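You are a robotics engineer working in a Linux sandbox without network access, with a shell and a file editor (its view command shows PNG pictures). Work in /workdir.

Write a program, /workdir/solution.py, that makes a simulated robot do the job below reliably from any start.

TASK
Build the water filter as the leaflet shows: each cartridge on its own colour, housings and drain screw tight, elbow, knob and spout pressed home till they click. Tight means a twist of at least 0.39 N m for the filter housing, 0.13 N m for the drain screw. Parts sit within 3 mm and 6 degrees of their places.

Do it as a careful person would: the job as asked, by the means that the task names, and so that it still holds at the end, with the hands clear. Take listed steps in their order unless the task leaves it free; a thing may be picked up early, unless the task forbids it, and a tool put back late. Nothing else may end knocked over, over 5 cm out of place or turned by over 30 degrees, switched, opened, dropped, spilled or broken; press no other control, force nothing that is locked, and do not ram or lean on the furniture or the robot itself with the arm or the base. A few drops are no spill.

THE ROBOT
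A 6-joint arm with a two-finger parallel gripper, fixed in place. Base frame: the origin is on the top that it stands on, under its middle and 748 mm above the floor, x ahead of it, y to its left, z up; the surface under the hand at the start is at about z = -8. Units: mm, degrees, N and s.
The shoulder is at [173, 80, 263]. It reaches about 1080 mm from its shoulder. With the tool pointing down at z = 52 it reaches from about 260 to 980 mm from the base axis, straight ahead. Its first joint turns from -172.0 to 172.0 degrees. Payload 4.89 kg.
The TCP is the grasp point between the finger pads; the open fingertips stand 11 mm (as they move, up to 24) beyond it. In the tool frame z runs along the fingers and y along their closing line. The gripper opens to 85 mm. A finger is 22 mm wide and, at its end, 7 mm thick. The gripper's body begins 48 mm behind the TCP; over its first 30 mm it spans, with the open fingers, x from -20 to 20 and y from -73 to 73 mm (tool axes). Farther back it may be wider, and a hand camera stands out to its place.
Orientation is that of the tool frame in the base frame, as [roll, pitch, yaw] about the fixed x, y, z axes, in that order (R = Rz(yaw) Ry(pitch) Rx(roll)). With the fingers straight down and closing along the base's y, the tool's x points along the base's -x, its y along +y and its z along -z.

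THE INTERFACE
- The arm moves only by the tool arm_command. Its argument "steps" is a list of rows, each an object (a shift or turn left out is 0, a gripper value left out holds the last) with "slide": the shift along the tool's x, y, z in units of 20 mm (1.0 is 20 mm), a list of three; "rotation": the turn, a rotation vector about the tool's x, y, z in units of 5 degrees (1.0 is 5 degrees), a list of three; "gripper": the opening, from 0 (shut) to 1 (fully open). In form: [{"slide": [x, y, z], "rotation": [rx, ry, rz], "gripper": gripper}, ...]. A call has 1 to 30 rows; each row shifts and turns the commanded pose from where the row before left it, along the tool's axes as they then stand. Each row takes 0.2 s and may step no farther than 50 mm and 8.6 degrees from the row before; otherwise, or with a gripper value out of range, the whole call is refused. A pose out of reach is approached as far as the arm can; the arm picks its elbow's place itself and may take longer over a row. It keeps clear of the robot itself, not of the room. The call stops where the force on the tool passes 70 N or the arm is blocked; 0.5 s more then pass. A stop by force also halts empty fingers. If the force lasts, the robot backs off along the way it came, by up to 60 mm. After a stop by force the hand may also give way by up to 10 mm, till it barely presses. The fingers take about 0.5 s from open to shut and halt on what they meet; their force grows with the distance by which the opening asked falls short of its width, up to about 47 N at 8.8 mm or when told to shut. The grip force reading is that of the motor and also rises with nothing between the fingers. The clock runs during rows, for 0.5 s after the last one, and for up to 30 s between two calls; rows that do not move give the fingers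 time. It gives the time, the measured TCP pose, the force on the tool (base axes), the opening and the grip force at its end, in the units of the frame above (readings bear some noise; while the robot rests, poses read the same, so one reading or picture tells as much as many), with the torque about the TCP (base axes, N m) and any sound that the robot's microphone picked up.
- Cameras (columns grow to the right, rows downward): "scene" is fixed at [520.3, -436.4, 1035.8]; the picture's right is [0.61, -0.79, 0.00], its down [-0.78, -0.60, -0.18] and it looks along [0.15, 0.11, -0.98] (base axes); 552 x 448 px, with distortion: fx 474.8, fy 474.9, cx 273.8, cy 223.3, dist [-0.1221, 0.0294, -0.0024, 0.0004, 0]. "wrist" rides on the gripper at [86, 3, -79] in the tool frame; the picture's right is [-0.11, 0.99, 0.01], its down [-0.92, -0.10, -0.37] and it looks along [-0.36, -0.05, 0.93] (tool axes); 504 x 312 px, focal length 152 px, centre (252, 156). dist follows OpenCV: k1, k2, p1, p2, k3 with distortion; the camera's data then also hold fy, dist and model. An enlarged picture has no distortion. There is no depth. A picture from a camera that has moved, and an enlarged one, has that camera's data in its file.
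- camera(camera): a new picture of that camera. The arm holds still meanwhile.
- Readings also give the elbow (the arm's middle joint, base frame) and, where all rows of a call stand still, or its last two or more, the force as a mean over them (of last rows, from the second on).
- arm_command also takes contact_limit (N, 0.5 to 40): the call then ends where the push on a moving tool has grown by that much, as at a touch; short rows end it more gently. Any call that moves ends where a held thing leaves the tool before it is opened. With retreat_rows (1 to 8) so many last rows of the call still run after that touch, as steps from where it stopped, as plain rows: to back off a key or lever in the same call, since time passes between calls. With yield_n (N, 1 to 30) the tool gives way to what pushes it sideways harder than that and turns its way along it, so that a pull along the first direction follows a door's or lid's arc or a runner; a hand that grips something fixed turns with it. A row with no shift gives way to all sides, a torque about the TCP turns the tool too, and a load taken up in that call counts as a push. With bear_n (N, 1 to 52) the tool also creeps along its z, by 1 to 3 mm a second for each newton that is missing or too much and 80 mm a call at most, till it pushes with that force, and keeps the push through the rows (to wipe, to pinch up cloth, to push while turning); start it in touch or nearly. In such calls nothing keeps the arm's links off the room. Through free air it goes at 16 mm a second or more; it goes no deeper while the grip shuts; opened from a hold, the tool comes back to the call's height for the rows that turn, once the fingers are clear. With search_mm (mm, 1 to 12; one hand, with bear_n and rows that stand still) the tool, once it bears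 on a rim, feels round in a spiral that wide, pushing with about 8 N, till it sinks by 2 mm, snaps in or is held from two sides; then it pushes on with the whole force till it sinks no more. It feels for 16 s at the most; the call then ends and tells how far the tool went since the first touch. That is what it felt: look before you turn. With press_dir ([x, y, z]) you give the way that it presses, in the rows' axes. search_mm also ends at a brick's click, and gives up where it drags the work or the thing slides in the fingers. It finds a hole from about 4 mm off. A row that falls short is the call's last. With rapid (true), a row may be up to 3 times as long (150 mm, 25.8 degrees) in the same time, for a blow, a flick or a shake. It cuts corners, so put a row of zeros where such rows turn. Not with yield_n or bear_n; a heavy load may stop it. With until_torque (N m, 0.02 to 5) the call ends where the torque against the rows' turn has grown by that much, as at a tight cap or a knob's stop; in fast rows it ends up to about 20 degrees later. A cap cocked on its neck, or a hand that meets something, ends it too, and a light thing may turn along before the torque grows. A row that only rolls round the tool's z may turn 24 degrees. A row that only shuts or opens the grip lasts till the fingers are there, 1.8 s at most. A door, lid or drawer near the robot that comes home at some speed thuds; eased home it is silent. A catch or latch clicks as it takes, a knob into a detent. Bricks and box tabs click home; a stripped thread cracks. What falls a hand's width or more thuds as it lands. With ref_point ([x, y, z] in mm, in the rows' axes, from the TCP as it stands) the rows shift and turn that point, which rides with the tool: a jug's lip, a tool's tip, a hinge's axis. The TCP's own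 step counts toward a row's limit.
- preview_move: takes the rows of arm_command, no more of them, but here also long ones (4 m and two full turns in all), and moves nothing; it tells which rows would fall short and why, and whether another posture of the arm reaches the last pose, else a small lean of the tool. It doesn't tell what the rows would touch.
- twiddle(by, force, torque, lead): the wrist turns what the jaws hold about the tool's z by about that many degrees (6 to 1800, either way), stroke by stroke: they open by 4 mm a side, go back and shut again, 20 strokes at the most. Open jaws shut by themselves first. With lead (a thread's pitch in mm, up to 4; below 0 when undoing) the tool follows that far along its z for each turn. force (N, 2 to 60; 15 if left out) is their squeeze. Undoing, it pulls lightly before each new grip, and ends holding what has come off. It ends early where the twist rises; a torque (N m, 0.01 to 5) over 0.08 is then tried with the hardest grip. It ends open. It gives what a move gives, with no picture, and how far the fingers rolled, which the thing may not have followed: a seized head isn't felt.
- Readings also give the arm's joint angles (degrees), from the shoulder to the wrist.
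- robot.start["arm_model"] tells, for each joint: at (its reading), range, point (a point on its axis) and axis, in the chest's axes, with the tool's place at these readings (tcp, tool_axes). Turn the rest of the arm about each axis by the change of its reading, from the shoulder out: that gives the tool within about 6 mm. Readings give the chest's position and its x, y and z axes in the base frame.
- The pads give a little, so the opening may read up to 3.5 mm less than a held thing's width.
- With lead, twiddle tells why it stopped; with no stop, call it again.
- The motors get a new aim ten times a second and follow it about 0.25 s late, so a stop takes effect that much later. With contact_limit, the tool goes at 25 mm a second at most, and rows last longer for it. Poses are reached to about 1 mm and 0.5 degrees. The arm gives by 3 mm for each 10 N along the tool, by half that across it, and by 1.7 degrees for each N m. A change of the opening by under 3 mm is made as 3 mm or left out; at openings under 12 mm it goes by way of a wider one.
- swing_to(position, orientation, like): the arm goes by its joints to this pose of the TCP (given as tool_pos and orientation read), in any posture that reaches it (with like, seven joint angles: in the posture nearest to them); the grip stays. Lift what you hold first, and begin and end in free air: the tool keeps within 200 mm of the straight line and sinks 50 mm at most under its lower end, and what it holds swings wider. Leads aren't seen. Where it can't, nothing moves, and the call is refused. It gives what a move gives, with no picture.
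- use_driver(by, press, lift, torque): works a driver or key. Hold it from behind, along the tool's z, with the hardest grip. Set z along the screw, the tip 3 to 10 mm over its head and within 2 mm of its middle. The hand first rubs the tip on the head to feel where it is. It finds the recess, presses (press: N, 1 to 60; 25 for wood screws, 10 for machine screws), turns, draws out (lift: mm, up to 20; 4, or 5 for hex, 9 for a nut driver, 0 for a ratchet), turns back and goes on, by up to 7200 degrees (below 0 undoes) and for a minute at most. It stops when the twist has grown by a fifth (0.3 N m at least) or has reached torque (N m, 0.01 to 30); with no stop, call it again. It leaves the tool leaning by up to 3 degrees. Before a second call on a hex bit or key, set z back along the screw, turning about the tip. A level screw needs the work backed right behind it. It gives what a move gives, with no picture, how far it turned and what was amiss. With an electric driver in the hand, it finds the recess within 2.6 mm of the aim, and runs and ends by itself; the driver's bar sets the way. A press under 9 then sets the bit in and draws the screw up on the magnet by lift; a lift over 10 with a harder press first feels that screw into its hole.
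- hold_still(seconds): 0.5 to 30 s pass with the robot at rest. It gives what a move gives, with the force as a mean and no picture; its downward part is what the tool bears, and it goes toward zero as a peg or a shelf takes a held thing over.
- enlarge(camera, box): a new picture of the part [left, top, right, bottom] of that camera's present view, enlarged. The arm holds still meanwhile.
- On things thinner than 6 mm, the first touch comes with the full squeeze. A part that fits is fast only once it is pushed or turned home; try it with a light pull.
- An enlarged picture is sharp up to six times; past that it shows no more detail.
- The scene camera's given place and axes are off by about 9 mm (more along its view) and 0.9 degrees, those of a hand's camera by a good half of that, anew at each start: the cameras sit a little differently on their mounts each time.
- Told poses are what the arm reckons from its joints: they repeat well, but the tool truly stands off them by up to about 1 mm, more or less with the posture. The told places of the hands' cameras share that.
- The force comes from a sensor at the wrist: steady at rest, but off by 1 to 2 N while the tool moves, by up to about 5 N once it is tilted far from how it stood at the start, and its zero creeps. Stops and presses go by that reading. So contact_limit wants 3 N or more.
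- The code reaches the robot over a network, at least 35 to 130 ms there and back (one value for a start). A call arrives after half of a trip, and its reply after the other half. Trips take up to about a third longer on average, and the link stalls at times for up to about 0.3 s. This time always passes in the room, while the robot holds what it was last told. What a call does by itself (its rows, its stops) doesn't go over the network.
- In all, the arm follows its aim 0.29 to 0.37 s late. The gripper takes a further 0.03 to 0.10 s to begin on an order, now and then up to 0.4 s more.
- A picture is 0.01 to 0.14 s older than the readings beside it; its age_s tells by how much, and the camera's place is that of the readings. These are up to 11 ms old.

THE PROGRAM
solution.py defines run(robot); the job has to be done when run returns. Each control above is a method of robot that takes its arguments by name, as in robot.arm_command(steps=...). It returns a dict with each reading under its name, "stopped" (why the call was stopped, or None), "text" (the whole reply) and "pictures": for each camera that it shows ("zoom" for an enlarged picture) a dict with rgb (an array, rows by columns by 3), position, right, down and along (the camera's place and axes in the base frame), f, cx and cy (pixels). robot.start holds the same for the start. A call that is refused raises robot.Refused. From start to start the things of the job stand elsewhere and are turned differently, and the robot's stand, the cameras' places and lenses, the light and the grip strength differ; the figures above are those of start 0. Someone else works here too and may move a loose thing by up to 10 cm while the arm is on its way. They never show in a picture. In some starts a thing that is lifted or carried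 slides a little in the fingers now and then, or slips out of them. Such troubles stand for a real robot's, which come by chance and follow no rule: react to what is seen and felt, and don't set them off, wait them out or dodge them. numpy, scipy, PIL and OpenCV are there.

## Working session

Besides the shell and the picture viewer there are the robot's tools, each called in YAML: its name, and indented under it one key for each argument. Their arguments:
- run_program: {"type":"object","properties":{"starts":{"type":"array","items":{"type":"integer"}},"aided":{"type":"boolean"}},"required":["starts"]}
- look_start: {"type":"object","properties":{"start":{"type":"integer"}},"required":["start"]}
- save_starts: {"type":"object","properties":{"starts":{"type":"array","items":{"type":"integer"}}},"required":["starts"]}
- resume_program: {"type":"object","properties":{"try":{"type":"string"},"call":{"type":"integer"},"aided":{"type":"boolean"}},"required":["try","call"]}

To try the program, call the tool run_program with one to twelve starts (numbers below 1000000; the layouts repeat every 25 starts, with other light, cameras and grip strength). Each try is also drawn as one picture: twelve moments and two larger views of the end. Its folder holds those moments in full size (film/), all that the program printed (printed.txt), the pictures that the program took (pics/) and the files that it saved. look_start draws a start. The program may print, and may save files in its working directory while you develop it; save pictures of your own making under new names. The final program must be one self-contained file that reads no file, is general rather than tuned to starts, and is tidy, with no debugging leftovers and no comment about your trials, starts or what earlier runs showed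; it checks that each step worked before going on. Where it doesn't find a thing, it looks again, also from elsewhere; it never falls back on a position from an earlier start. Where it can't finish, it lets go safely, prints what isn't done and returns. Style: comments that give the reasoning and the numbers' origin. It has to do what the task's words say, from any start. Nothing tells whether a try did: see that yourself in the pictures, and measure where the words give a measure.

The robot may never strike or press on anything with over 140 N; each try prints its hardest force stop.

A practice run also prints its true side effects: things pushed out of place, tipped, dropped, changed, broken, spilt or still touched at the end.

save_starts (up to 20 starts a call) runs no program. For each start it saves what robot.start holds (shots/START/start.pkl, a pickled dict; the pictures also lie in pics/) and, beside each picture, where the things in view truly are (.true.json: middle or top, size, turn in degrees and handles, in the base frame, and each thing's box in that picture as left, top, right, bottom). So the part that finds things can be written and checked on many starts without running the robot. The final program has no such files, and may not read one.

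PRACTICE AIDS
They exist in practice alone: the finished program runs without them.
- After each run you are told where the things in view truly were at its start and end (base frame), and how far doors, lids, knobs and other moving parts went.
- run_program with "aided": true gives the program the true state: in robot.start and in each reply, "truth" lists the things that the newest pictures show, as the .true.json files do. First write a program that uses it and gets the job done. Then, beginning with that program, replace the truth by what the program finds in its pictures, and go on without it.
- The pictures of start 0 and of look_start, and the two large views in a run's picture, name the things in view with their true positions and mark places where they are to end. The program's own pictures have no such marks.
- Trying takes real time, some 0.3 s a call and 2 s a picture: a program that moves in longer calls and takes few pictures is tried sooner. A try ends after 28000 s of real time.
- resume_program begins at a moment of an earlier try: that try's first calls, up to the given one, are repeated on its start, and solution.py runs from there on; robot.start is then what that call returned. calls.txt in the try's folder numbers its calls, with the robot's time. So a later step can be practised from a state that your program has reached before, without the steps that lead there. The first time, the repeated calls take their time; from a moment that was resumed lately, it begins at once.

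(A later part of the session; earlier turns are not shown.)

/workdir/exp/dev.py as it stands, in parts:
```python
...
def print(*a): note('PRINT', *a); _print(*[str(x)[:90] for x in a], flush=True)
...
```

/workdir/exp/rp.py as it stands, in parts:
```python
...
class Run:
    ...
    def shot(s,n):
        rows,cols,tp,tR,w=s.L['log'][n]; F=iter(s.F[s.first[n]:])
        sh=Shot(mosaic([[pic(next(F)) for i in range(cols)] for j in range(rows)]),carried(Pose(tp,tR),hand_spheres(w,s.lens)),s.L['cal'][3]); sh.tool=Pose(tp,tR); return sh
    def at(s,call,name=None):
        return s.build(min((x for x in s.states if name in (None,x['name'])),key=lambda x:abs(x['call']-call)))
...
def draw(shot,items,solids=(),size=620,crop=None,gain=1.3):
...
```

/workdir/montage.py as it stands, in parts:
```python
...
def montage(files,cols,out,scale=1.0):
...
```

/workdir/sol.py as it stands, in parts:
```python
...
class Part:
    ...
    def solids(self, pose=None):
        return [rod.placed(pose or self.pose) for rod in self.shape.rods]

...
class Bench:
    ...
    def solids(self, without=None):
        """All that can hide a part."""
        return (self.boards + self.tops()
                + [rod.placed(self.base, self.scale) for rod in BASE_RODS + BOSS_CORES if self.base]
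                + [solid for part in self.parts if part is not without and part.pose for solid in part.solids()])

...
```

```bash
cd /workdir && sed -n 441,530p runs/022_start211/notes.txt | cut -c1-200
```

```text
1600 #907 PART 15 spout 100.0
1600 #907   plan az 181 tilt -30 -> az 38 tilt -34 cost 7 14 [ 791.6 -329.    30.4]
1604 #909   match spout 1 0.65 [-0.3  0.7  0. ] 0.1 TRUE[ 0.1 -1.6 -0.2] tilt 5
1612 #913   gripped 10.3 10.2 [ 0.8  2.2 -1.4] 62.7
1612 #915   match spout 1 0.82 [ 1.  -0.7  0. ] 0.9 TRUE[-0.9 -0.9 -0.2] tilt 5
1615 #917 PRINT spout: it doesn't come up
1624 #925   rival 0.55 0.74 [-0.2  0.5  0.9]
1624 #925   match spout 2 0.74 [1.3 2.1 0.3] 0.7 TRUE[-0.6 -2.6 -0.5] tilt 5
1624 #925   sits [-249.6  140.3  -30.1] lean 4.8 yaw 144.4
1624 #925   plan az 3 tilt 30 -> az 218 tilt 35 cost 11 17 [ 791.6 -329.    30.4]
1631 #927   match spout 1 0.89 [-0.2 -0.2 -0. ] 0.1 TRUE[-0.4 -2.3 -0.5] tilt 5
1639 #931   gripped 10.3 10.2 [ 0.6  1.5 -1.7] 62.2
1639 #932   match spout 1 0.86 [-1.1 -0.2 -0.1] 0.5 TRUE[ 0.7 -2.2 -0.4] tilt 5
1652 #936   in hand 0.69 0.57 aside 14.0 [-6.9 -0.3 -0.2] [ 0.6 -6.2 -1.7] TRUE[2.4 1.7 2.5] tilt 0 TRUE[-2.2 -1.7  6.3] tilt 0
1652 #937   base 0.60 [-0.5 -0.7 -0. ] 0.06 [ 753.9 -205.6   -5.3]
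1652 #938   guide 0.00 [0. 0. 0.]
1655 #941   over [-0.4 -0.4 13.8]
1657 #942   down [-0.5 -0.3  7.9] [-1.3  3.7  5.4] stopped in row 6: the force on the tool 
1658 #943     wriggled 0 [-0.1 -0.4  4. ] [-2.4  3.1 13.9]
1662 #945     wriggled 1.5 [-0.1 -0.1  4. ] [-2.2  3.3 12.8]
1668 #947     wriggled 3 [ 0.4 -0.4  4.3] [-2.6  2.4 12. ]
1669 #948   searched [0.3 1.2 8.2] [-1.8  3.6  5. ]
1672 #951   in hand 0.50 0.62 aside 15.0 [-7.3 -0.2 -0.4] [ 0.4 -6.6 -1.5] TRUE[2.4 1.9 2.4] tilt 0 TRUE[-2.6 -1.8  6.2] tilt 0
1672 #952   base 0.61 [ 0.  -0.2 -0. ] 0.07 [ 753.9 -205.8   -5.3]
1672 #953   guide 0.00 [0. 0. 0.]
1674 #955   in hand 0.58 0.42 aside 10.2 [-3.4  0.2 -2.2] [-0.4 -4.6 -0.2] TRUE[-2.1 -1.4  6.5] tilt 7 TRUE[-5.2 -4.   7.1] tilt 7
1674 #956   base 0.59 [ 0.1  0.2 -0. ] 0.04 [ 754.  -205.6   -5.3]
1674 #957   guide 0.00 [0. 0. 0.]
1677 #960   over [-0.1 -1.2 13. ]
1679 #961   down [-0.6 -0.8  6.9] [-1.8  4.   6.2] stopped in row 7: the force on the tool 
1680 #962     wriggled 0 [-0.1 -0.2  3.9] [-1.9  4.3 14. ]
1684 #964     wriggled 1.5 [ 0.8 -0.7  3.8] [-1.9  4.8 13.5]
1690 #966     wriggled 3 [ 1.1 -0.8  3.8] [-1.7  3.9 13.5]
1691 #967   searched [ 0.3 -0.7  6.8] [-1.5  4.3  5.4]
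1694 #970   in hand 0.58 0.36 aside 9.6 [-3.7  0.4 -1.6] [-0.5 -4.4 -0. ] TRUE[-2.4 -1.9  6.8] tilt 7 TRUE[-5.2 -4.4  8. ] tilt 7
1694 #971   base 0.64 [ 0.1  0.1 -0. ] 0.01 [ 754.1 -205.5   -5.3]
1694 #972   guide 0.00 [0. 0. 0.]
1697 #975   over [ 0.2 -0.2 13.6]
1699 #976   down [-0.4 -0.2  6.7] [-1.1  4.3  5.7] stopped in row 7: the force on the tool 
1701 #977     wriggled 0 [-0.   0.3  4. ] [-1.6  4.9 14.3]
1705 #979     wriggled 1.5 [ 0.4 -0.1  4. ] [-2.8  5.1 14. ]
1710 #981     wriggled 3 [ 0.9 -0.   4. ] [-2.2  4.6 13.3]
1711 #982   searched [0.1 0.8 6.7] [-1.3  4.3  4.6]
1713 #983 PRINT spout: it won't go into its seat
1720 #988   match spout 1 0.52 [0.1 0.  5.6] 0.5 TRUE[ -75.6  -64.1 -106.2] tilt 91
1720 #988   sits [-0.1  0.2  5.6] lean 0.5 yaw 2.4
1720 #990   base 0.62 [ 0.3 -0.1 -0. ] 0.08 [ 754.4 -205.6   -5.3]
1725 #994   match spout 2 0.27 [ 0.1 -0.4 -3.9] 1.2 TRUE[-76.7 -62.9 -96.7] tilt 91
1733 #1002   candidate spout 0.36 [ 698.  -408.3   12.8] 0.002679735865702122
1764 #1008   match spout 2 0.48 [ 0.1 -0.4 -1.1] 1.7 TRUE[-1.1 -0.3 -5.7] tilt 91
1764 #1008   sits [ 98.2   3.5 -94.9] lean 91.6 yaw -56.6
1764 #1008   plan az 72 tilt 50 -> az 128 tilt -42 cost 20 36 [ 791.7 -329.7   30.4]
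1772 #1012   match spout 1 0.54 [-0.6  0.4 -0.1] 1.0 TRUE[-0.5 -0.7 -5.6] tilt 91
1782 #1016   gripped 10.3 10.2 [ 1.2 -0.2 -2.9] 63.0
1782 #1018   match spout 1 0.62 [ 0.6  0.2 -0.1] 0.5 TRUE[-1.1 -0.9 -5.5] tilt 91
1790 #1022   in hand 0.65 0.68 aside 1.1 [ 0.4 -0.1 -1. ] [ 0.4 -0.6  0.2] TRUE[ 2.8 -5.   0.3] tilt 0 TRUE[ 3.5 -5.6 -0.2] tilt 0
1790 #1023   base 0.63 [-1.   0.2  0. ] 0.32 [ 753.5 -205.5   -5.3]
1790 #1024   guide 0.89 [ 0.1  0.  -0. ]
1794 #1027   over [-0.6 -0.1 13.1]
1796 #1028   down [-0.3 -0.1  1.5] [0.4 4.  0.5] None
1800 #1031   match spout 1 0.42 [-0.3  0.1  0.7] 1.5 
1800 #1031   sits [ 0.1 -0.3  0.7] lean 1.5 yaw -1.4
1800 #1031   sits [ 0.1 -0.3  0.7] lean 1.5 yaw -1.4
1800 #1031   proud 3.1
1805 #1034   base 0.66 [ 0.3 -0.1  0. ] 0.50 [ 753.8 -205.5   -5.3]
1812 #1038   gripped 10.3 10.2 [-1.3  3.3  2.4] 62.6
1812 #1039   match spout 1 0.24 [ 0.8 -0.1  0. ] 0.9 
1814 #1040 PRINT spout: the jaws missed it
1819 #1044   match spout 1 0.32 [-0.3  0.4 -6.1] 0.4 
1819 #1046   base 0.64 [ 0.1 -0.   0. ] 0.01 [ 753.9 -205.6   -5.3]
1823 #1050   match spout 2 0.36 [ 0.4 -0.6 -1.5] 0.2 TRUE[-2.  -3.9 -0.1] tilt 3
1831 #1058   candidate spout 0.37 [ 868.2 -232.    26.7] 0.19857529978211835
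1867 #1062   match spout 2 0.18 [ 0.4  0.6 -1.3] 0.4 
1867 #1062   candidate spout 0.34 [ 877.  -266.8   35.1] -0.018481271648810426
1872 #1066   match spout 2 0.21 [-0.2  0.1  1.6] 1.5 
1872 #1066   candidate spout 0.32 [ 813.3 -178.8   35.4] 0.07295758234371001
1878 #1070   match spout 2 0.16 [-0.   1.1 -2.6] 0.5 
1878 #1070   candidate spout 0.27 [ 854.3 -456.3   85.9] 0.9333247953622007
1885 #1074   match spout 2 0.19 [ 0.1 -0.3 -0.6] 0.1 TRUE[-84.4 107.6  19.8] tilt 3
1903 #1114   candidate spout 0.39 [ 758.6 -134.    38.3] -0.04530675452855431
1942 #1119   match spout 2 0.24 [1.2 0.1 0.1] 2.3 TRUE[  10.2 -215.1   66.6] tilt 3
1942 #1119   candidate spout 0.32 [ 762.8 -114.    36.2] -0.03403676883849133
1978 #1124   match spout 2 0.29 [ 0.3  0.2 -0.8] 2.5 TRUE[   6.9 -235.2   69.7] tilt 3
1978 #1124   candidate spout 0.32 [1135.7 -223.4    1.2] -0.0004088424296943148
1985 #1129   match spout 2 0.30 [0.5 0.2 0.5] 0.3 TRUE[-366.2 -125.8  103.3] tilt 3
1985 #1129   candidate spout 0.32 [ 807.5 -161.4   37.5] -0.013931636972355598
1993 #1133   match spout 2 0.22 [-1.   0.  -1.9] 5.9 
1993 #1133 PRINT spout: it is nowhere to be seen
2011 #1174   candidate spout 0.34 [1159.6 -182.1    1.2] -0.0003058351598277994
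2050 #1178   match spout 2 0.23 [-0.2 -0.   0.7] 1.1 TRUE[-389.5 -166.9  103.1] tilt 3
```

```bash
cd /workdir && export OMP_NUM_THREADS=1 OPENBLAS_NUM_THREADS=1 && rm -f tmp/m1.png && cat montage.py && cat > exp/q1.py <<'E'
from rp import *
R=Run('022_start211'); ims=[]
for call,name in ((927,'match'),(932,'match'),(935,'sight_hold'),(1021,'sight_hold'),(1031,'match'),(1039,'match')):
    f,args,x=R.at(call,name); b=f.bench
    if name=='match': part=args[0]; sh=args[1][0]; pose=part.pose
    else: part=b.held; sh=R.shot(x['shot']); pose=f.arm.pose@b.hold
    print(x['call'],sh.image.shape)
    ims.append(draw(sh,[(part.shape,pose)],b.solids(part),size=600,crop=pose@part.shape.skin))
cv2.imwrite('tmp/m1.png',montage(ims,3))
E
python3 exp/q1.py
```

```text
import sys,cv2,numpy as np
def montage(files,cols,out,scale=1.0):
    ims=[cv2.imread(f) if isinstance(f,str) else f for f in files]
    ims=[cv2.resize(i,None,fx=scale,fy=scale,interpolation=cv2.INTER_CUBIC if scale>1 else cv2.INTER_AREA) for i in ims]
    h=max(i.shape[0] for i in ims);w=max(i.shape[1] for i in ims)
    rows=(len(ims)+cols-1)//cols
    M=np.zeros((rows*h,cols*w,3),np.uint8)
    for k,i in enumerate(ims):
        M[k//cols*h:k//cols*h+i.shape[0],k%cols*w:k%cols*w+i.shape[1]]=i
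        if isinstance(files[k],str): cv2.putText(M,files[k][-34:],(k%cols*w+3,k//cols*h+12),0,0.4,(0,255,255),1)
    cv2.imwrite(out,M)
if __name__=='__main__':
    montage(sys.argv[4:],int(sys.argv[2]),sys.argv[1],float(sys.argv[3]))
927 (312, 504, 3)
932 (312, 504, 3)
935 (312, 504, 3)
1020 (624, 504, 3)
1031 (312, 504, 3)
1039 (312, 504, 3)Traceback (most recent call last):
  File "/workdir/exp/q1.py", line 9, in <module>
    cv2.imwrite('tmp/m1.png',montage(ims,3))
                             ~~~~~~~^^^^^^^
TypeError: montage() missing 1 required positional argument: 'out'
```

```bash
cd /workdir && export OMP_NUM_THREADS=1 OPENBLAS_NUM_THREADS=1 && sed -i "s/cv2.imwrite('tmp\/m1.png',montage(ims,3))/montage(ims,3,'tmp\/m1.png')/" exp/q1.py && python3 exp/q1.py >/dev/null
```

```text
(no output)
```

View /workdir/tmp/m1.png

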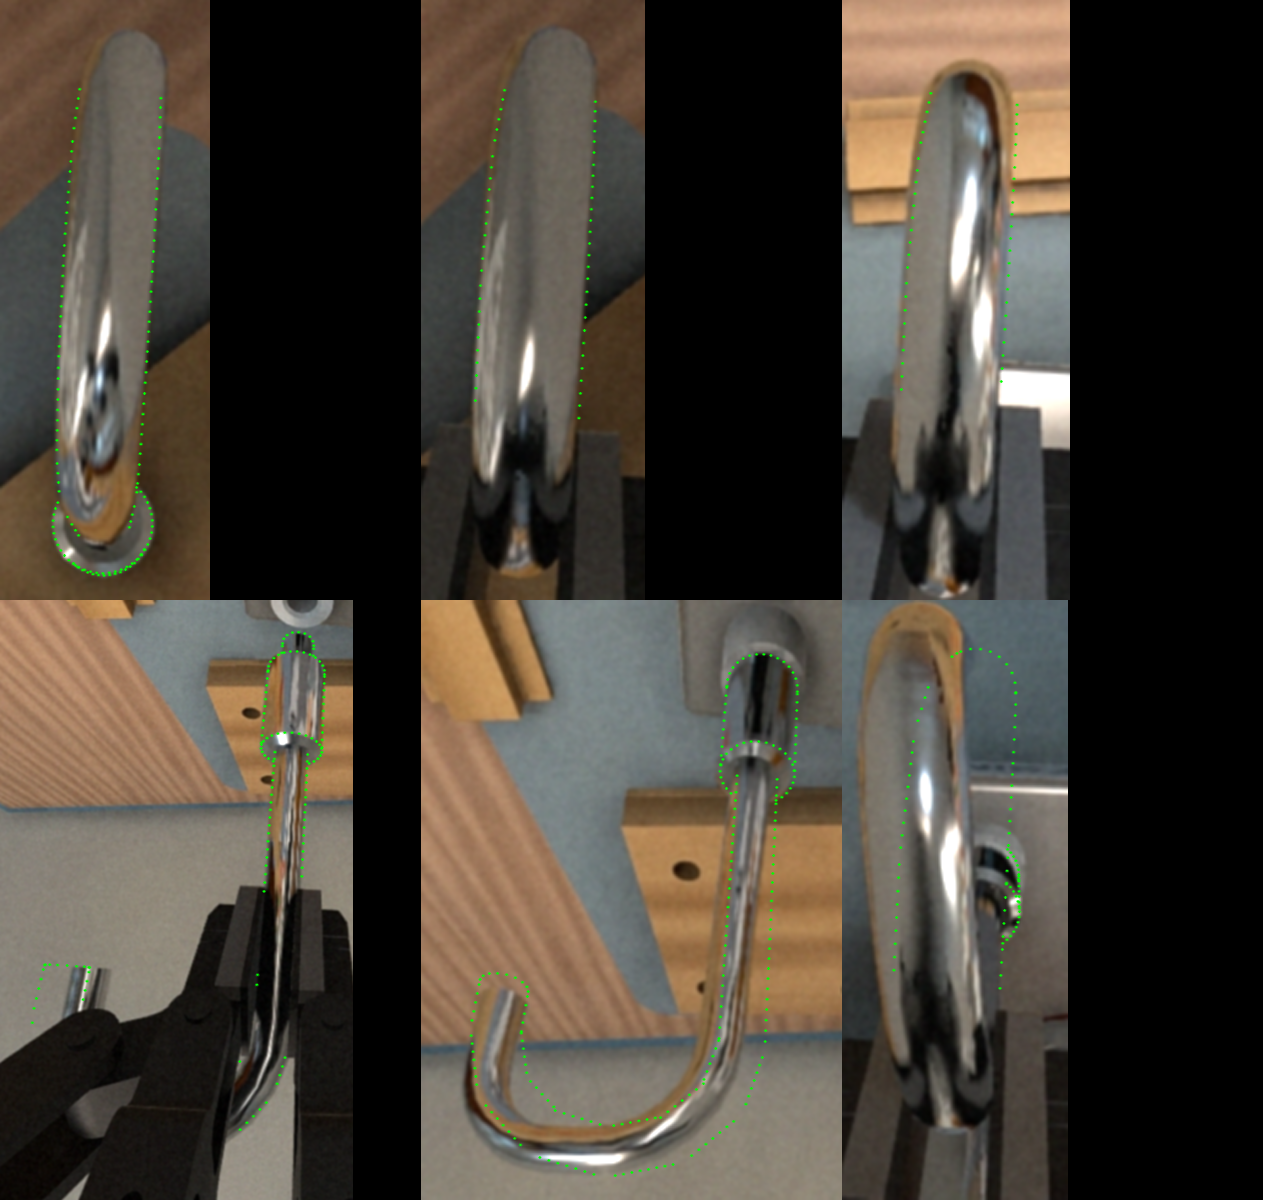

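```bash
cd /workdir && python3 - <<'E'
import glob,re
for d in sorted(glob.glob('runs/02[02]*')):
    L=open(d+'/notes.txt').read().splitlines(); k=''
    for i,l in enumerate(L):
        if ' PART ' in l: k=' '.join(l.split()[4:-1])
        if '  searched' in l and not (d.endswith('211') and k in('housing','spout')):
            j=max(n for n in range(i) if '  down' in L[n])
            print(d[5:],k,re.findall(r'\[.*?\]',L[j])[:2],'->',re.findall(r'\[.*?\]',l),'calls',int(l.split()[1][1:])-int(L[j].split()[1][1:]))
E
grep -h -A1 "PART 15" runs/02[02]*/notes.txt | grep plan
```

```text
1224 #667   plan az 167 tilt -10 -> az 216 tilt -14 cost 2 8 [657.3 -65.9  33.4]
1122 #631   plan az 173 tilt -10 -> az 65 tilt -14 cost 2 9 [ 742.8 -254.7   29.3]
1600 #907   plan az 181 tilt -30 -> az 38 tilt -34 cost 7 14 [ 791.6 -329.    30.4]
1217 #695   plan az 179 tilt -10 -> az 48 tilt -14 cost 3 9 [ 711.7 -326.    21.7]
1116 #655   plan az 194 tilt -10 -> az 62 tilt -14 cost 3 9 [ 761.3 -184.4   25. ]
1222 #681   plan az 168 tilt -40 -> az 54 tilt -44 cost 7 14 [ 738.3 -343.5   28.2]
1150 #675   plan az 168 tilt -10 -> az 221 tilt -14 cost 3 9 [ 561.3 -151.    24.9]Traceback (most recent call last):
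  File "<stdin>", line 3, in <module>
FileNotFoundError: [Errno 2] No such file or directory: 'runs/020_start202/notes.txt'
```

```bash
cd /workdir && python3 - <<'E'
import glob,re,os
for d in sorted(glob.glob('runs/0[12]*')):
    f=d+'/notes.txt' if os.path.exists(d+'/notes.txt') else d+'/printed.txt'
    if not os.path.exists(f): continue
    L=open(f).read().splitlines(); k=''
    for i,l in enumerate(L):
        if ' PART ' in l: k=' '.join(l.split()[4:-1])
        if '  searched' in l and not (d.endswith('211') and k in('housing','spout')):
          try:
            j=max(n for n in range(i) if '  down' in L[n])
            print(d[5:],k,re.findall(r'\[.*?\]',L[j])[:2],'->',re.findall(r'\[.*?\]',l),'calls',int(l.split()[1][1:])-int(L[j].split()[1][1:]))
          except Exception as e: pass
E
for s in 203 210 212 213 214 217; do sed -n '/PART 15/,/FINAL/p' runs/022_start$s/notes.txt | cut -c1-170 | grep -v "press \|base 0\|guide\|FINAL"; grep "FINAL spout" runs/022_start$s/notes.txt | head -1; done
```

```text
018_start0 core tube ['[-0.2  0.1 10.8]', '[-1.2  1.4  2. ]'] -> ['[-0.7  0.7  0.4]', '[-0.2  1.   1. ]'] calls 2
018_start0 core tube ['[-0.8  0.3 10.6]', '[-0.7  2.   0.1]'] -> ['[-0.5  0.2  0.9]', '[-0.2  1.6  0.8]'] calls 2
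018_start0 orange cartridge ['[0.3 0.1 5. ]', '[-1.3  0.5  0.9]'] -> ['[ 0.1 -0.6  1.1]', '[3.5 0.4 1.2]'] calls 2
018_start0 knob ['[0.5 0.3 5.7]', '[1.1 0.5 0. ]'] -> ['[ 1.2  0.5 -2.4]', '[-1.3 -0.9  1.4]'] calls 2
018_start201 orange cartridge ['[-0.2 -0.1  4.5]', '[-0.5  0.9 -2. ]'] -> ['[1.1 1.2 1.7]', '[ 0.3  0.6 -0.5]'] calls 2
018_start201 black cartridge ['[-0.  -0.3  5.5]', '[-0.4  1.3 -0.6]'] -> ['[-0.3  0.4  1.3]', '[ 0.1 -1.   2.5]'] calls 2
018_start201 white cartridge ['[0.8 0.1 4.3]', '[ 0.9 -0.1  0.3]'] -> ['[1.  0.6 0.7]', '[ 0.8 -2.5  0.4]'] calls 2
020_start202 core tube ['[0.4 0.  9.7]', '[-0.3  0.5  0.5]'] -> ['[0.3 0.4 0.9]', '[-0.4  0.2  0.9]'] calls 2
020_start202 black cartridge ['[ 0.4 -0.6  4.6]', '[ 0.2 -0.8 -0.9]'] -> ['[ 0.1 -0.6  0.8]', '[-0.5  0.6  0.7]'] calls 2
020_start202 white cartridge ['[-0.  -1.   4.8]', '[0.5 0.2 0. ]'] -> ['[-0.3 -0.9  1.2]', '[ 1.3 -0.1  0. ]'] calls 2
020_start202 housing ['[0.2 1.  6.1]', '[ 2.  -1.4 -2.7]'] -> ['[0.3 1.1 6.1]', '[-0.4 -0.9 -2.6]'] calls 3
020_start202 housing ['[0.6 1.3 3.6]', '[ 4.8 -3.6 -6.1]'] -> ['[0.6 1.2 3.6]', '[-1.2  0.2  0.5]'] calls 3
020_start202 housing ['[-0.8 -1.7 34.6]', '[ 0.2 -0.7 -0.4]'] -> ['[-0.7 -2.  29.2]', '[-1.4 -1.6 -0.1]'] calls 2
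020_start202 housing ['[-0.9 -2.2 18.3]', '[ 0.2 -0.7  1.6]'] -> ['[-3.  -4.9 13.5]', '[-2.2  3.  -1.3]'] calls 3
020_start202 housing ['[-3.1 -4.9 13.3]', '[-1.2  0.9  1.3]'] -> ['[ 0.4 -1.8 11.2]', '[ 1.9 -1.9  1.8]'] calls 3
020_start202 housing ['[ 1.5  0.4 11.4]', '[ 0.1 -1.   0. ]'] -> ['[1.1 0.4 9.6]', '[-0.4 -0.8 -0.3]'] calls 2
020_start202 housing ['[-0.  -0.6 12.5]', '[ 0.  -0.4  0.3]'] -> ['[-0.8 -0.4  9.2]', '[-1.5  0.   0.5]'] calls 2
020_start202 housing ['[-0.9 -0.4  9.4]', '[ 0.7 -0.9  1.1]'] -> ['[-1.2 -6.1 10. ]', '[ 1.5 -1.7 -2.6]'] calls 3
020_start202 housing ['[ 0.8  0.1 12.6]', '[ 0.1 -0.2  1.6]'] -> ['[-4.7 -2.4  8.1]', '[-0.4 -0.7  0.4]'] calls 3
020_start202 housing ['[-4.7 -2.4  8.1]', '[ 0.  -0.2  0.8]'] -> ['[-8.2 -4.6  9.3]', '[-0.7 -0.7 -0.4]'] calls 3
020_start202 housing ['[-0.5 -0.7  9.6]', '[-0.7 -0.1  1.4]'] -> ['[-3.6 -7.8  4.9]', '[-0.2  0.9 -0.2]'] calls 3
020_start202 housing ['[-3.  -8.   4.5]', '[0.6 0.7 0.1]'] -> ['[ -1.8 -14.6   3.9]', '[-1.7  0.5 -2. ]'] calls 3
020_start202 housing ['[-0.5 -0.8 10.3]', '[-0.9  0.8  1.1]'] -> ['[-2.  -5.5  7.3]', '[-0.5  1.2 -0.7]'] calls 3
020_start202 housing ['[-1.5 -5.4  6.7]', '[-0.1  0.9  0.9]'] -> ['[-2.3 -8.6  4.2]', '[1.2 0.2 0.4]'] calls 3
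020_start202 housing ['[-0.7 -5.3  4.7]', '[2.2 3.7 1.5]'] -> ['[  0.8 -12.3   3.3]', '[-1.1  1.9 -0.5]'] calls 3
020_start202 housing ['[-1.6 -0.8 10.7]', '[-2.  -0.1 -1. ]'] -> ['[-2.3 -2.6  6. ]', '[-4.2 -0.4  0.8]'] calls 3
020_start202 housing ['[-1.6 -2.4  6.2]', '[-2.3  0.9  1.8]'] -> ['[-1.8 -4.   5.7]', '[-1.  -1.8  1.4]'] calls 3
020_start203 core tube ['[ 1.1  0.1 13.9]', '[-0.1  0.5  1.6]'] -> ['[ 1.2  1.2 13.9]', '[ 0.1 -0.2  0.2]'] calls 3
020_start203 core tube ['[-1.1  0.8 11.1]', '[-1.4  0.2  1. ]'] -> ['[-2.   1.2  0. ]', '[-0.2  0.6  2.4]'] calls 3
020_start204 core tube ['[ 0.4 -0.   8.9]', '[ 0.3  1.3 -0.1]'] -> ['[ 0.5 -0.1 -0. ]', '[1.  0.5 1.3]'] calls 2
020_start204 housing ['[-0.1  1.1  4.4]', '[ 0.3  0.  -3.8]'] -> ['[0.8 5.5 5.2]', '[-1.  -1.4 -0.5]'] calls 3
020_start204 housing ['[0.1 0.2 7.8]', '[-0.7  0.7  0.8]'] -> ['[-3.3  3.9  4.8]', '[-0.4  0.5  0.3]'] calls 3
020_start204 housing ['[-3.3  3.9  4.8]', '[-0.4  0.8  1. ]'] -> ['[-3.7  3.9  4.6]', '[-1.2  0.8  0.4]'] calls 3
020_start204 housing ['[-0.2  0.8  4.6]', '[0.1 2.2 1. ]'] -> ['[-2.6  0.8  4.3]', '[-0.4  0.3  0.3]'] calls 3
020_start204 housing ['[ 0.2 -0.1  4.2]', '[1.2 2.1 0.8]'] -> ['[-4.  -0.8  4.5]', '[ 0.1  1.1 -0.1]'] calls 3
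020_start204 housing ['[-0.  -0.3  3.3]', '[  5.5  -0.6 -12.6]'] -> ['[-18.9   6.6   2.6]', '[-10.    3.6  12.9]'] calls 3
020_start206 housing ['[-0.6 -0.1  7. ]', '[-0.6  3.8 -2.4]'] -> ['[-0.6  1.   2.2]', '[-3.   4.6 -0.3]'] calls 2
020_start206 elbow ['[ 0.2 -0.   7.9]', '[ 1.3  0.  -1.2]'] -> ['[ 0.4  0.2 -0.8]', '[0.5 0.6 2.1]'] calls 2
020_start206 elbow ['[-0.3  0.8  8.5]', '[0.3 0.4 0.1]'] -> ['[-0.5  1.  -0.1]', '[ 0.8  0.  -0.1]'] calls 2
020_start206 spout ['[-0.3 -0.3  9.1]', '[ 1.1  0.3 -1.2]'] -> ['[ 0.1 -0.  -0.4]', '[1.4 0.6 0.4]'] calls 2
020_start208 housing ['[-0.9 -0.1  4.1]', '[-2.6 -0.1 -1.8]'] -> ['[-0.2 -1.2  0.2]', '[2.3 1.4 1.8]'] calls 3
020_start208 housing ['[0.3 0.2 3.2]', '[-4.3 -4.5 -2.1]'] -> ['[0.4 0.  3.7]', '[-2.4 -2.  -0.1]'] calls 3
020_start208 housing ['[0.2 0.5 3.4]', '[-0.6 -1.7 -2.3]'] -> ['[-0.1  0.2  3.6]', '[-1.2 -1.4  0. ]'] calls 3
020_start208 housing ['[-0.1  0.3  3.6]', '[-2.3 -1.7  1. ]'] -> ['[-0.6  0.3  3.6]', '[-1.9 -1.8  0.6]'] calls 3
020_start208 housing ['[-0.1  0.2  3.4]', '[-1.9 -1.9  1.6]'] -> ['[-0.3  0.1  3.5]', '[-1.8 -2.   0.7]'] calls 3
020_start208 knob ['[0.2 0.6 7.2]', '[-0.4 -1.7 -0.2]'] -> ['[-0.2  0.3 -1.9]', '[-0.5 -1.3  3. ]'] calls 3
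020_start209 housing ['[-0.3  1.7  5. ]', '[-2.4  1.1  4.1]'] -> ['[-0.4  1.9  6.4]', '[-2.7  1.1  2.3]'] calls 3
020_start209 housing ['[ 0.6 -0.2 95.9]', '[-2.4  0.8  3.8]'] -> ['[ 0.1  1.4 96.2]', '[-2.1  0.9  1.7]'] calls 3
020_start209 housing ['[ 0.5 -0.1 95.9]', '[-2.1  1.1  4.2]'] -> ['[ 0.5  1.3 97.1]', '[-2.1  1.   2. ]'] calls 3
020_start209 housing ['[0.2 0.  3.1]', '[ 0.1  0.1 -1.7]'] -> ['[0.2 1.  3. ]', '[-0.3  0.3  2.6]'] calls 3
020_start209 housing ['[-0.1  0.1  4.9]', '[-0.4  1.1  0.2]'] -> ['[0.8 1.8 4.6]', '[2.1 2.5 1.7]'] calls 3
020_start209 housing ['[0.9 0.6 4.7]', '[0.5 0.4 0.4]'] -> ['[1.6 0.7 4.7]', '[-0.2  0.5 -0.2]'] calls 3
020_start209 housing ['[0.2 0.3 5. ]', '[-0.3  1.   0.2]'] -> ['[0.4 1.  4.8]', '[0.3 0.5 0. ]'] calls 3
020_start209 housing ['[ 0.2 -0.5  5. ]', '[ 0.8 -0.1  0.3]'] -> ['[-0.4 -0.8  5.2]', '[ 0.4 -3.2  0.2]'] calls 3
020_start209 housing ['[ 0.3 -1.   3.3]', '[-0.8  0.8  0.3]'] -> ['[1.2 0.1 2.9]', '[0.3 0.4 0.3]'] calls 3
020_start209 housing ['[0.2 0.1 4.1]', '[-1.1  0.7  0.4]'] -> ['[-0.3  0.9  3.8]', '[-0.2  0.6  0.4]'] calls 3
020_start209 housing ['[-1.5 -0.2  3.7]', '[-0.7 -0.2  0.6]'] -> ['[-0.1  0.   3.6]', '[0.1 0.6 0.1]'] calls 3
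020_start209 housing ['[-0.8  0.4  3.5]', '[0.  0.3 0.2]'] -> ['[-0.8  0.9  3.3]', '[0.4 0.6 0.2]'] calls 3
020_start209 housing ['[-0.7  1.2  4.1]', '[-0.6  0.7  0.3]'] -> ['[-2.1  2.6  3.7]', '[1.  0.2 0.1]'] calls 3
020_start209 housing ['[1.3 0.2 3. ]', '[ 3.8  1.5 -1.8]'] -> ['[ 1.6 10.4  2.6]', '[ 0.4 -2.7 -0.2]'] calls 3
020_start209 housing ['[-0.3  0.1  2.9]', '[ 0.8 -0.1 -1.9]'] -> ['[1.6 1.9 2.3]', '[0.1 0.2 2.8]'] calls 3
020_start209 housing ['[0.2 0.1 3.8]', '[0.3 0.4 0.1]'] -> ['[0.6 4.7 3.3]', '[ 1.7 -2.   1.3]'] calls 3
020_start209 housing ['[-0.1  1.3  3.7]', '[1.9 1.6 0. ]'] -> ['[-1.3  9.3  3.4]', '[ 1.3 -2.2 -0.5]'] calls 3
020_start209 housing ['[ 0.3 -0.4  3.8]', '[ 2.9  1.7 -2.8]'] -> ['[0.4 1.6 3. ]', '[ 0.4 -0.4  0. ]'] calls 3
020_start209 housing ['[ 1.8 -1.5  4. ]', '[ 2.9  0.4 -6.3]'] -> ['[ 2.  -1.3  4.4]', '[ 2.1 -2.   2.2]'] calls 3
020_start209 housing ['[ 0.7 -0.3  4.3]', '[-0.2 -1.6 -2.3]'] -> ['[ 1.5 -0.5  4.3]', '[ 1.5  0.6 -0.7]'] calls 3
020_start209 housing ['[ 0.7 -0.5  4.4]', '[ 0.8 -0.7 -6.4]'] -> ['[ 3.4 -1.1  3.8]', '[ 0.9 -3.4 -0.4]'] calls 3
020_start209 housing ['[-0.6 -1.1  7.1]', '[ 0.3 -1.7 -2.3]'] -> ['[-1.5 -6.4  3. ]', '[ 3.8 -2.7 -1.4]'] calls 3
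020_start209 housing ['[-1.5 -6.5  3. ]', '[ 0.5 -1.6 -3.1]'] -> ['[-2.4 -7.1  2.8]', '[ 3.5 -1.9  1.7]'] calls 3
020_start209 housing ['[-1.1 -0.4  4. ]', '[-0.1  0.4  0.6]'] -> ['[0.7 2.5 3.6]', '[ 1.1 -2.9  2.1]'] calls 3
020_start209 housing ['[-1.2 -0.3  3.9]', '[0.  0.1 1.1]'] -> ['[-1.5  0.8  3.8]', '[ 0.8 -1.1  0.1]'] calls 3
020_start209 housing ['[-1.9 -0.   3.9]', '[ 0.4 -0.4  0.7]'] -> ['[-0.7  0.6  3.7]', '[ 2.5 -2.6 -0.4]'] calls 3
020_start209 housing ['[-0.5 -0.2  4. ]', '[ 0.3 -0.3  0.6]'] -> ['[-0.6  2.4  3.7]', '[ 0.6 -0.5  0.8]'] calls 3
020_start209 housing ['[0.4 1.  2.7]', '[ 0.2 -0.8  1.3]'] -> ['[0.9 0.9 2.6]', '[ 0.6 -0.4  0.5]'] calls 3
020_start209 elbow ['[-0.6  0.5  8.2]', '[ 1.6 -0.6 -1.1]'] -> ['[-0.6  1.4 -0.5]', '[ 1.2 -0.4  2. ]'] calls 3
022_start210 elbow ['[0.4 0.  8.2]', '[-2.  -0.1  2.4]'] -> ['[ 0.7 -1.   3.7]', '[-0.1 -2.3  2.8]'] calls 4
022_start210 elbow ['[-0.1 -0.1  6.7]', '[-1.1  0.1  2.1]'] -> ['[-0.1 -0.1  3. ]', '[-1.2  0.5  2.4]'] calls 2
022_start211 drain screw ['[ 0.3 -0.2  2.5]', '[0.5 1.  1.1]'] -> ['[ 0.4 -0.2  2.5]', '[0.3 0.6 1.1]'] calls 4
022_start211 elbow ['[-0.2 -0.6  9. ]', '[ 2.4  0.4 -3.8]'] -> ['[-0.3 -0.6  4.7]', '[ 1.5  0.3 -4.9]'] calls 2
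022_start212 core tube ['[ 0.3 -0.2  9.2]', '[-0.1  0.1  0.1]'] -> ['[ 0.4 -0.1  1.1]', '[0.2 0.2 2.1]'] calls 2
022_start213 orange cartridge ['[-0.1 -0.4  3.7]', '[ 0.  -0.4  0. ]'] -> ['[-0.8 -0.2  0.3]', '[ 0.7 -0.2  0.5]'] calls 2
022_start213 white cartridge ['[ 0.3 -0.1  2.9]', '[ 0.7 -0.4 -0.4]'] -> ['[ 0.9 -0.1  0.2]', '[ 1.1 -2.3 -0.2]'] calls 2
022_start213 housing ['[-0.9  1.2  3.6]', '[ 2.7  1.7 -4.5]'] -> ['[-0.9  1.2  3.6]', '[ 5.  -1.4  0.8]'] calls 2
022_start213 elbow ['[0.2 0.5 9.9]', '[ 0.   1.4 -0.1]'] -> ['[-1.   0.8  6. ]', '[-1.6  2.2 -0.1]'] calls 4
022_start213 elbow ['[-1.   0.8  5.6]', '[ 0.7  1.7 -0.7]'] -> ['[-0.7  0.7  2.5]', '[-2.   1.   0.2]'] calls 2
022_start213 knob ['[-0.1  0.   7. ]', '[ 0.5  0.1 -0.3]'] -> ['[ 0.  -0.1  3.8]', '[0.5 0.4 0. ]'] calls 2
022_start214 orange cartridge ['[0.4 0.  3.2]', '[-0.3 -0.2 -1.2]'] -> ['[ 0.2 -0.1 -0.5]', '[-0.1 -0.3  0.7]'] calls 2
022_start214 housing ['[0.  0.5 4.3]', '[ 4.4 -0.2 -3.3]'] -> ['[-0.   0.6  4.4]', '[ 2.3 -1.1  1. ]'] calls 2
022_start214 housing ['[ -7.9 -32.2  96. ]', '[ 0.1  0.6 -1.2]'] -> ['[ -7.8 -32.8  94.1]', '[-0.3 -0.3  0.8]'] calls 4
022_start214 housing ['[0.7 0.7 3.4]', '[ 0.1  3.4 -1.6]'] -> ['[0.5 0.9 3.4]', '[-0.6  0.8  0.8]'] calls 2
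022_start214 elbow ['[-0.2 -0.1  6.2]', '[ 2.8  0.1 -2.8]'] -> ['[-0.   0.   2.4]', '[ 2.   0.3 -2.2]'] calls 2
022_start214 knob ['[ 0.2 -0.3  7.9]', '[ 0.2  1.5 -3.6]'] -> ['[-0.2  0.2  3.8]', '[-2.3  2.3 -2.8]'] calls 2
022_start215 core tube ['[ 0.4 -0.1  9.7]', '[ 0.1  0.8 -0.1]'] -> ['[0.1 0.1 3.4]', '[ 0.1  0.5 -0.1]'] calls 2
022_start215 white cartridge ['[ 0.  -0.6  4.8]', '[2.3 1.2 0.2]'] -> ['[ 0.6 -0.5  0.9]', '[1.4 1.5 0.3]'] calls 2
022_start217 white cartridge ['[-0.6 -0.4  2.7]', '[ 1.1 -1.1 -1.5]'] -> ['[-0.5 -0.4 -0.2]', '[ 2.3 -0.7  0.8]'] calls 2
022_start217 elbow ['[-0.   0.5  8. ]', '[ 0.3 -1.  -0.3]'] -> ['[-0.3 -0.5  3.4]', '[-1.9 -3.1  0.2]'] calls 4
022_start217 knob ['[ 0.3 -0.6  6.9]', '[-0.3 -0.9 -0.2]'] -> ['[-0.1  0.1  3. ]', '[ 0.4 -1.  -0.1]'] calls 2
1224 #667 PART 15 spout 100.0
1224 #667   plan az 167 tilt -10 -> az 216 tilt -14 cost 2 8 [657.3 -65.9  33.4]
1232 #669   match spout 1 0.65 [ 0.3 -0.  -0. ] 0.1 
1239 #673   gripped 9.9 10.1 [-0.8  0.8  0.3] 73.4
1239 #675   match spout 1 0.71 [ 0.2 -0.4  0. ] 0.8 
1246 #679   in hand 0.44 0.51 aside 1.6 [ 0.4 -0.  -2. ] [ 0.1 -0.6 -0.4]  
1250 #684   over [-0.4  0.7 13.1]
1252 #685   down [-0.8 -0.1  1.2] [-0.9  0.9  0.4] None
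1256 #688   match spout 1 0.59 [0.1 0.4 2.2] 0.4 
1256 #688   sits [0.3 0.3 2.2] lean 0.4 yaw -0.0
1256 #688   sits [0.3 0.3 2.2] lean 0.4 yaw -0.0
1256 #688   proud 4.6
1266 #694   gripped 9.9 10.1 [-0.9  1.   0.2] 73.4
1266 #696   match spout 1 0.63 [1.8 0.3 0.1] 1.3 
1272 #700     HEARD snap
1278 #705   match spout 1 0.46 [0.1 0.2 0.2] 0.5 
1278 #705   sits [0.2 0.1 0.2] lean 0.5 yaw 2.9
1278 #705   proud 0.2
1278 #705 PRINT The water filter is built.
1122 #631 PART 15 spout 100.0
1122 #631   plan az 173 tilt -10 -> az 65 tilt -14 cost 2 9 [ 742.8 -254.7   29.3]
1128 #633   match spout 1 0.78 [ 0.  -0.4 -0. ] 0.0 
1136 #637   gripped 8.8 8.9 [-0.6  0.4  1.8] 67.5
1136 #638   match spout 1 0.71 [ 0.3 -0.3  0. ] 0.4 
1144 #642   in hand 0.60 0.59 aside 0.9 [-0.4 -0.1  0.7] [ 0.1 -0.9  0.1]  
1147 #647   over [ 0.5  0.1 11.3]
1149 #648   down [0.  0.3 1.8] [-0.7  0.4 -0.2] None
1153 #651   match spout 1 0.66 [-0.1 -0.5 -0.4] 0.0 
1153 #651   sits [ 0.5 -0.  -0.4] lean 0.0 yaw 0.1
1153 #651   sits [ 0.5 -0.  -0.4] lean 0.0 yaw 0.1
1153 #651   proud 1.7
1162 #657   gripped 8.8 8.9 [0.  0.1 1.3] 67.4
1162 #658   match spout 1 0.60 [ 0.7 -2.   0. ] 1.9 
1166 #661     HEARD snap
1171 #665   match spout 1 0.72 [-1.3  0.5  0.6] 0.4 
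1171 #665   sits [ 0.1 -1.2  0.6] lean 0.4 yaw -3.0
1171 #665   proud 0.6
1171 #665 PRINT The water filter is built.
1217 #695 PART 15 spout 100.0
1217 #695   plan az 179 tilt -10 -> az 48 tilt -14 cost 3 9 [ 711.7 -326.    21.7]
1222 #697   match spout 1 0.71 [ 0.5 -0.5 -0. ] 0.1 
1229 #701   gripped 8.9 8.9 [ 1.  -0.8  2.4] 78.0
1229 #702   match spout 1 0.60 [ 0.4 -0.1  0. ] 1.3 
1239 #706   in hand 0.51 0.61 aside 1.4 [-0.1 -0.1  0.1] [ 0.  -1.5 -0.8]  
1242 #711   over [-1.2  0.4 12. ]
1244 #712   down [-0.5  0.3  1.2] [ 0.7 -1.7  0.7] None
1248 #715   match spout 1 0.76 [ 0.1 -0.8  2. ] 1.3 
1248 #715   sits [0.5 0.5 2. ] lean 1.3 yaw -0.2
1248 #715   sits [0.5 0.5 2. ] lean 1.3 yaw -0.2
1248 #715   proud 4.1
1263 #722   gripped 8.9 8.9 [ 0.7 -1.   1. ] 78.9
1263 #723   rival 0.51 0.62 [-6.5 -4.1 -0.9]
1263 #723   match spout 1 0.62 [-2.8 -4.7 -0.1] 1.7 
1266 #725     HEARD snap
1271 #729   match spout 1 0.68 [ 0.3 -0.3 -2.1] 0.1 
1271 #729   sits [ 0.   0.4 -2.1] lean 0.1 yaw -1.7
1271 #729   proud -2.1
1271 #729 PRINT The water filter is built.
1116 #655 PART 15 spout 100.0
1116 #655   plan az 194 tilt -10 -> az 62 tilt -14 cost 3 9 [ 761.3 -184.4   25. ]
1122 #657   match spout 1 0.64 [ 0.8 -0.2 -0. ] 0.1 
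1130 #661   gripped 9.7 9.6 [0.3 0.3 0.8] 84.7
1130 #663   match spout 1 0.68 [ 0.4 -0.1  0. ] 0.3 
1139 #668   in hand 0.61 0.63 aside 1.0 [ 0.2 -0.2  0.6] [ 0.3 -0.6 -0.4]  
1142 #673   over [ 0.6 -0.8 12.5]
1144 #674   down [-0.1 -0.2  0.4] [ 0.7 -1.1 -0.8] None
1148 #677   match spout 1 0.73 [-0.6 -0.4  1.3] 1.4 
1148 #677   sits [ 0.7 -0.3  1.3] lean 1.4 yaw -0.0
1148 #677   sits [ 0.7 -0.3  1.3] lean 1.4 yaw -0.0
1148 #677   proud 3.5
1164 #685   gripped 9.7 9.6 [ 0.6  0.4 -0.4] 84.4
1164 #686   rival 0.57 0.64 [-4.  -6.3 -0.8]
1164 #686   match spout 1 0.64 [-2.  -3.5 -0.1] 0.8 
1171 #691     HEARD snap
1176 #695   rival 0.58 0.74 [1.6 2.8 5.5]
1176 #695   match spout 1 0.74 [0.6 1.2 0.7] 0.3 
1176 #695   sits [-1.3  0.1  0.7] lean 0.3 yaw -0.1
1176 #695   proud 0.7
1176 #695 PRINT The water filter is built.
1222 #681 PART 15 spout 100.0
1222 #681   plan az 168 tilt -40 -> az 54 tilt -44 cost 7 14 [ 738.3 -343.5   28.2]
1227 #684   match spout 1 0.79 [0.2 0.8 0. ] 0.0 
1234 #688   gripped 10.1 10.0 [ 0.4  0.1 -2.2] 62.6
1234 #690   match spout 1 0.74 [ 0.  -0.9  0.1] 0.2 
1244 #695   in hand 0.67 0.70 aside 0.8 [ 0.3  0.3 -1.1] [-0.1 -0.2  0.3]  
1247 #700   over [ 0.1  0.4 13.3]
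1249 #701   down [-0.6 -0.4  0.7] [ 2.  -1.4  0.5] None
1253 #705   match spout 1 0.64 [-0.1 -0.6  1.2] 1.5 
1253 #705   sits [0.6 0.2 1.2] lean 1.5 yaw -0.3
1253 #705   sits [0.6 0.2 1.2] lean 1.5 yaw -0.3
1253 #705   proud 3.6
1268 #712   gripped 10.1 10.0 [ 0.7 -0.3  1.7] 62.8
1268 #713   rival 0.43 0.64 [-1.1 -5.6  0.1]
1268 #713   match spout 1 0.64 [-2.9 -4.6 -0. ] 0.6 
1273 #717     HEARD snap
1279 #721   match spout 1 0.78 [ 0.  -0.  -2.6] 1.0 
1279 #721   sits [ 0.   0.1 -2.6] lean 1.0 yaw -0.0
1279 #721   proud -2.6
1279 #721 PRINT The water filter is built.
1150 #675 PART 15 spout 100.0
1150 #675   plan az 168 tilt -10 -> az 221 tilt -14 cost 3 9 [ 561.3 -151.    24.9]
1156 #677   match spout 1 0.78 [ 0.3 -0.2 -0. ] 0.0 
1163 #681   gripped 8.6 8.8 [ 0.7 -0.1 -0.5] 33.6
1163 #682   match spout 1 0.79 [0.4 0.4 0. ] 0.2 
1169 #685   in hand 0.57 0.58 aside 0.5 [-0.1  0.2  0.1] [-0.2 -0.4 -0.6]  
1172 #690   over [ 0.6 -0.5 11.8]
1174 #691   down [ 0.5 -0.3  1.6] [ 0.6  0.5 -0.9] None
1178 #694   match spout 1 0.65 [ 0.7 -0.1  1.3] 0.6 
1178 #694   sits [ 0.4 -0.6  1.3] lean 0.6 yaw -0.3
1178 #694   sits [ 0.4 -0.6  1.3] lean 0.6 yaw -0.3
1178 #694   proud 3.4
1188 #700   gripped 8.6 8.8 [ 0.2 -0.7 -0.6] 33.6
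1188 #701   match spout 1 0.69 [0.9 0.9 0. ] 1.6 
1190 #703     HEARD snap
1195 #707   match spout 1 0.60 [ 0.9 -0.3 -0.9] 0.2 
1195 #707   sits [ 0.5 -0.8 -0.9] lean 0.2 yaw -1.4
1195 #707   proud -0.9
1195 #707 PRINT The water filter is built.
```

```bash
cd /workdir && ls runs/022_start210 && grep -h FINAL runs/022_start2*/notes.txt | head; cat exp/r1.py; cat exp/t2.py; cat exp/data.py
```

```text
calls.txt
film
film.png
log.pkl
notes.txt
pics
printed.txt
solution.py
1281 #706 FINAL filter base [ 0.  0. 21.] turn 0 tilt 0
1281 #706 FINAL seal ring [-76.8  22.8  28.6] turn 45 tilt 0
1281 #706 FINAL seal ring [76.  23.1 28.6] turn -141 tilt 0
1281 #706 FINAL carbon cartridge [ 0.1 23.7 77.6] turn 126 tilt 0
1281 #706 FINAL resin cartridge [76.  23.1 77.6] turn 14 tilt 0
1281 #706 FINAL filter housing [75.3 23.6 86. ] turn 80 tilt 0
1281 #706 FINAL filter housing [-0.4 23.  86. ] turn 81 tilt 0
1281 #706 FINAL filter housing [-76.8  22.8  86. ] turn 83 tilt 0
1281 #706 FINAL inlet elbow [-106.8  -40.7   43.8] turn 0 tilt 0
1281 #706 FINAL filter spout [101.  -60.4  91.1] turn 3 tilt 0
"replay all match/sight_base/sight_hold calls of runs; print shares by kind"
from rp import *
import collections
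for name in sys.argv[1:]:
    R=Run(name); out=collections.defaultdict(list)
    for x in R.states:
        if x['name'] not in ('match','sight_base','sight_hold'): continue
        try: f,args,_=R.build(x)
        except Exception as e: print('skip',x['name'],e); continue
        L=[]; sol.note=lambda *a:L.append(a)
        f.views=None
        try: getattr(f,x['name'])(*args)
        except Exception as e: L.append(('ERR',str(e)))
        for a in L:
            if a[0]=='  match': out[a[1].split()[-1]+' '+{RESTING:'rest',SEATED:'seated',LOOSE:'loose'}.get(args[2],'grip')].append(a[3][2:]+('r' if any('rival' in b[0] for b in L) else ''))
            elif a[0].startswith('  base'): out['base'].append(a[0].split()[-1][2:])
            elif a[0].startswith('  in hand'): out['hand '+f.bench.held.kind.name.split()[-1]].append('/'.join(v[2:] for v in a[0].split()[2:4]))
            elif a[0]=='ERR': out['ERR'].append(x['name']+a[1][:30])
    for k in sorted(out): print(name,k,' '.join(out[k]))
import sys,time; sys.path+=['.','exp']
from data import *
import warnings; warnings.simplefilter('ignore')
NAME={'seal ring':'ring','core tube':'tube','white cartridge':'sediment','black cartridge':'carbon','orange cartridge':'resin','housing':'housing','drain screw':'screw','knob':'knob','elbow':'elbow','spout':'spout'}
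SETS=['016_start20%d'%i for i in range(4)]+['017_start2%02d'%i for i in (4,5,6,7,8,9,10,11,14,15,17,22)]
def one(d):
    P,B,s=panoramas('runs/'+d); t=time.time(); T=truth('runs/'+d) if os.path.exists('runs/'+d+'/truth.json') else []
    import sol; L=[]; sol.note=lambda *a:L.append(a)
    b=Bench(); b.set_up(B,s,P); D=b.take_stock(P)
    line='%s %.0fs'%(d[-3:],time.time()-t)+' walls %d'%len(b.walls)+' rack '+' '.join('%.2f'%m for m in b.rack_merit[:1])
    for kind,n in KIT:
        F=[a for a in L if a[1]==kind.name]; TT=[x['centre'] for x in T if NAME[kind.name] in x['name']]
        line+='|'+NAME[kind.name][:3]+' '+' '.join('%s%s'%(f[2][2:],'' if len(TT)<n or min([dist(f[3],c) for c in TT]+[99])<9 else 'X') for f in F)+' MISS'*(len(F)<n)
    pickle.dump(b,open('tmp/bench%s.pkl'%d.split('start')[1],'wb'))
    return line+' doubt %s'%[p.kind.name for p in D]
if __name__=='__main__':
    from multiprocessing import Pool
    cv2.setNumThreads(1)
    for l in Pool(2).imap(one,sys.argv[1:] or SETS): print(l,flush=True)
import json,glob,pickle,os,numpy as np,cv2
from sol import *
def files(d): return sorted(glob.glob(d+'/pics/*_zoom.png'),key=lambda f:int(f.split('/')[-1].split('_')[0]))
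def pic(f):
    p=json.load(open(f[:-4]+'.json')); p['rgb']=cv2.imread(f)[...,::-1].copy(); return p
def truth(d):
    a,b=json.load(open(d+'/truth.json')); U=[]
    for t in list(b)+a:
        if not any(u['name']==t['name'] and np.linalg.norm(np.subtract(u['centre'],t['centre']))<30 for u in U): U.append(t)
    return U
def folder(st): return os.path.dirname(sorted(glob.glob(f'/workdir/runs/*_start{st}/log.pkl'))[-1])
def survey(st,n=9):
    d=folder(st); L=pickle.load(open(d+'/log.pkl','rb')); F=iter(files(d)); lens=Pose(*L['lens']); p,R,s,c=L['cal']; out=[]
    for rows,cols,tp,tR,w in L['log'][:n]:
        out.append(Shot(mosaic([[pic(next(F)) for i in range(cols)] for j in range(rows)]),carried(Pose(tp,tR),hand_spheres(w,lens)),c))
    return out,Pose(p,R),s,truth(d)
def panoramas(d,n=5):
    "the first n panoramas of a run without log.pkl, calibrated; -> shots, base, scale"
    import types
    st=int(d.split('start')[-1]); f=Fitter(types.SimpleNamespace(start=pickle.load(open('/workdir/shots/%d/start.pkl'%(st%25),'rb')))); lens=f.camera.lens
    F=iter(files(d)); out=[]
    for k in range(n):
        m=mosaic([[pic(next(F)) for i in range(3)] for j in range(3)])
        out.append(Shot(m,carried(camera_pose(m)@lens.inverse(),hand_spheres(85.,lens)+(0,0,0,2)),np.zeros(7)))
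    c='/workdir/tmp/cal_%s.pkl'%os.path.basename(d)
    if not os.path.exists(c):
        b,s,_=find_base(out[:1]); b,s,cor=calibrate(b,s,out,np.zeros(7),(18,6,2)); pickle.dump((b.p,b.R,s,cor),open(c,'wb'))
    p,R,s,cor=pickle.load(open(c,'rb'))
    for x in out: x.correct(cor)
    return out,Pose(p,R),s
def shot_at(d,call,opening=85.):
    "the shot that ends with this call, rebuilt from the pictures alone"
    import types; from v import bycall
    st=int(d.split('start')[-1]); lens=Fitter(types.SimpleNamespace(start=pickle.load(open('/workdir/shots/%d/start.pkl'%(st%25),'rb')))).camera.lens
    M=bycall(d); T=[pic(M[call])]
    while call-1 in M and pic(M[call-1])['f']==T[0]['f']: call-=1; T.insert(0,pic(M[call]))
    n=sum(t['cy']==T[0]['cy'] for t in T); m=mosaic([T[i:i+n] for i in range(0,len(T),n)])
    return Shot(m,carried(camera_pose(m)@lens.inverse(),hand_spheres(opening,lens)),pickle.load(open('/workdir/tmp/cal_%s.pkl'%d,'rb'))[3])
```

```bash
cd /workdir && sed -n '914,919p;980,990p' runs/022_start211/calls.txt | cut -c1-420; grep -n "doesn't come up" -B3 runs/022_start215/notes.txt | cut -c1-160
```

```text
914 1611.9 s enlarge
915 1612.0 s enlarge
916 1613.3 s arm_command
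917 1614.9 s arm_command
918 1616.0 s arm_command
919 1617.4 s arm_command
980 1705.7 s arm_command
981 1710.4 s arm_command
982 1711.3 s arm_command
983 1713.0 s arm_command
984 1714.2 s arm_command
985 1716.2 s arm_command
986 1717.5 s arm_command
987 1719.9 s arm_command
988 1720.0 s enlarge
989 1720.2 s enlarge
990 1720.3 s enlarge
169-434 #299   match housing 1 0.58 [-0.2  1.2  0.1] 0.9 TRUE[ 2.3 -0.4  0.4] tilt 0
170-440 #303   gripped 39.2 38.6 [-1.3 -2.1  2.1] 86.2
171-440 #304   match housing 1 0.53 [0.2 0.5 0.2] 0.3 TRUE[ 2.1 -0.9  0.2] tilt 0
172:443 #306 PRINT housing: it doesn't come up
```

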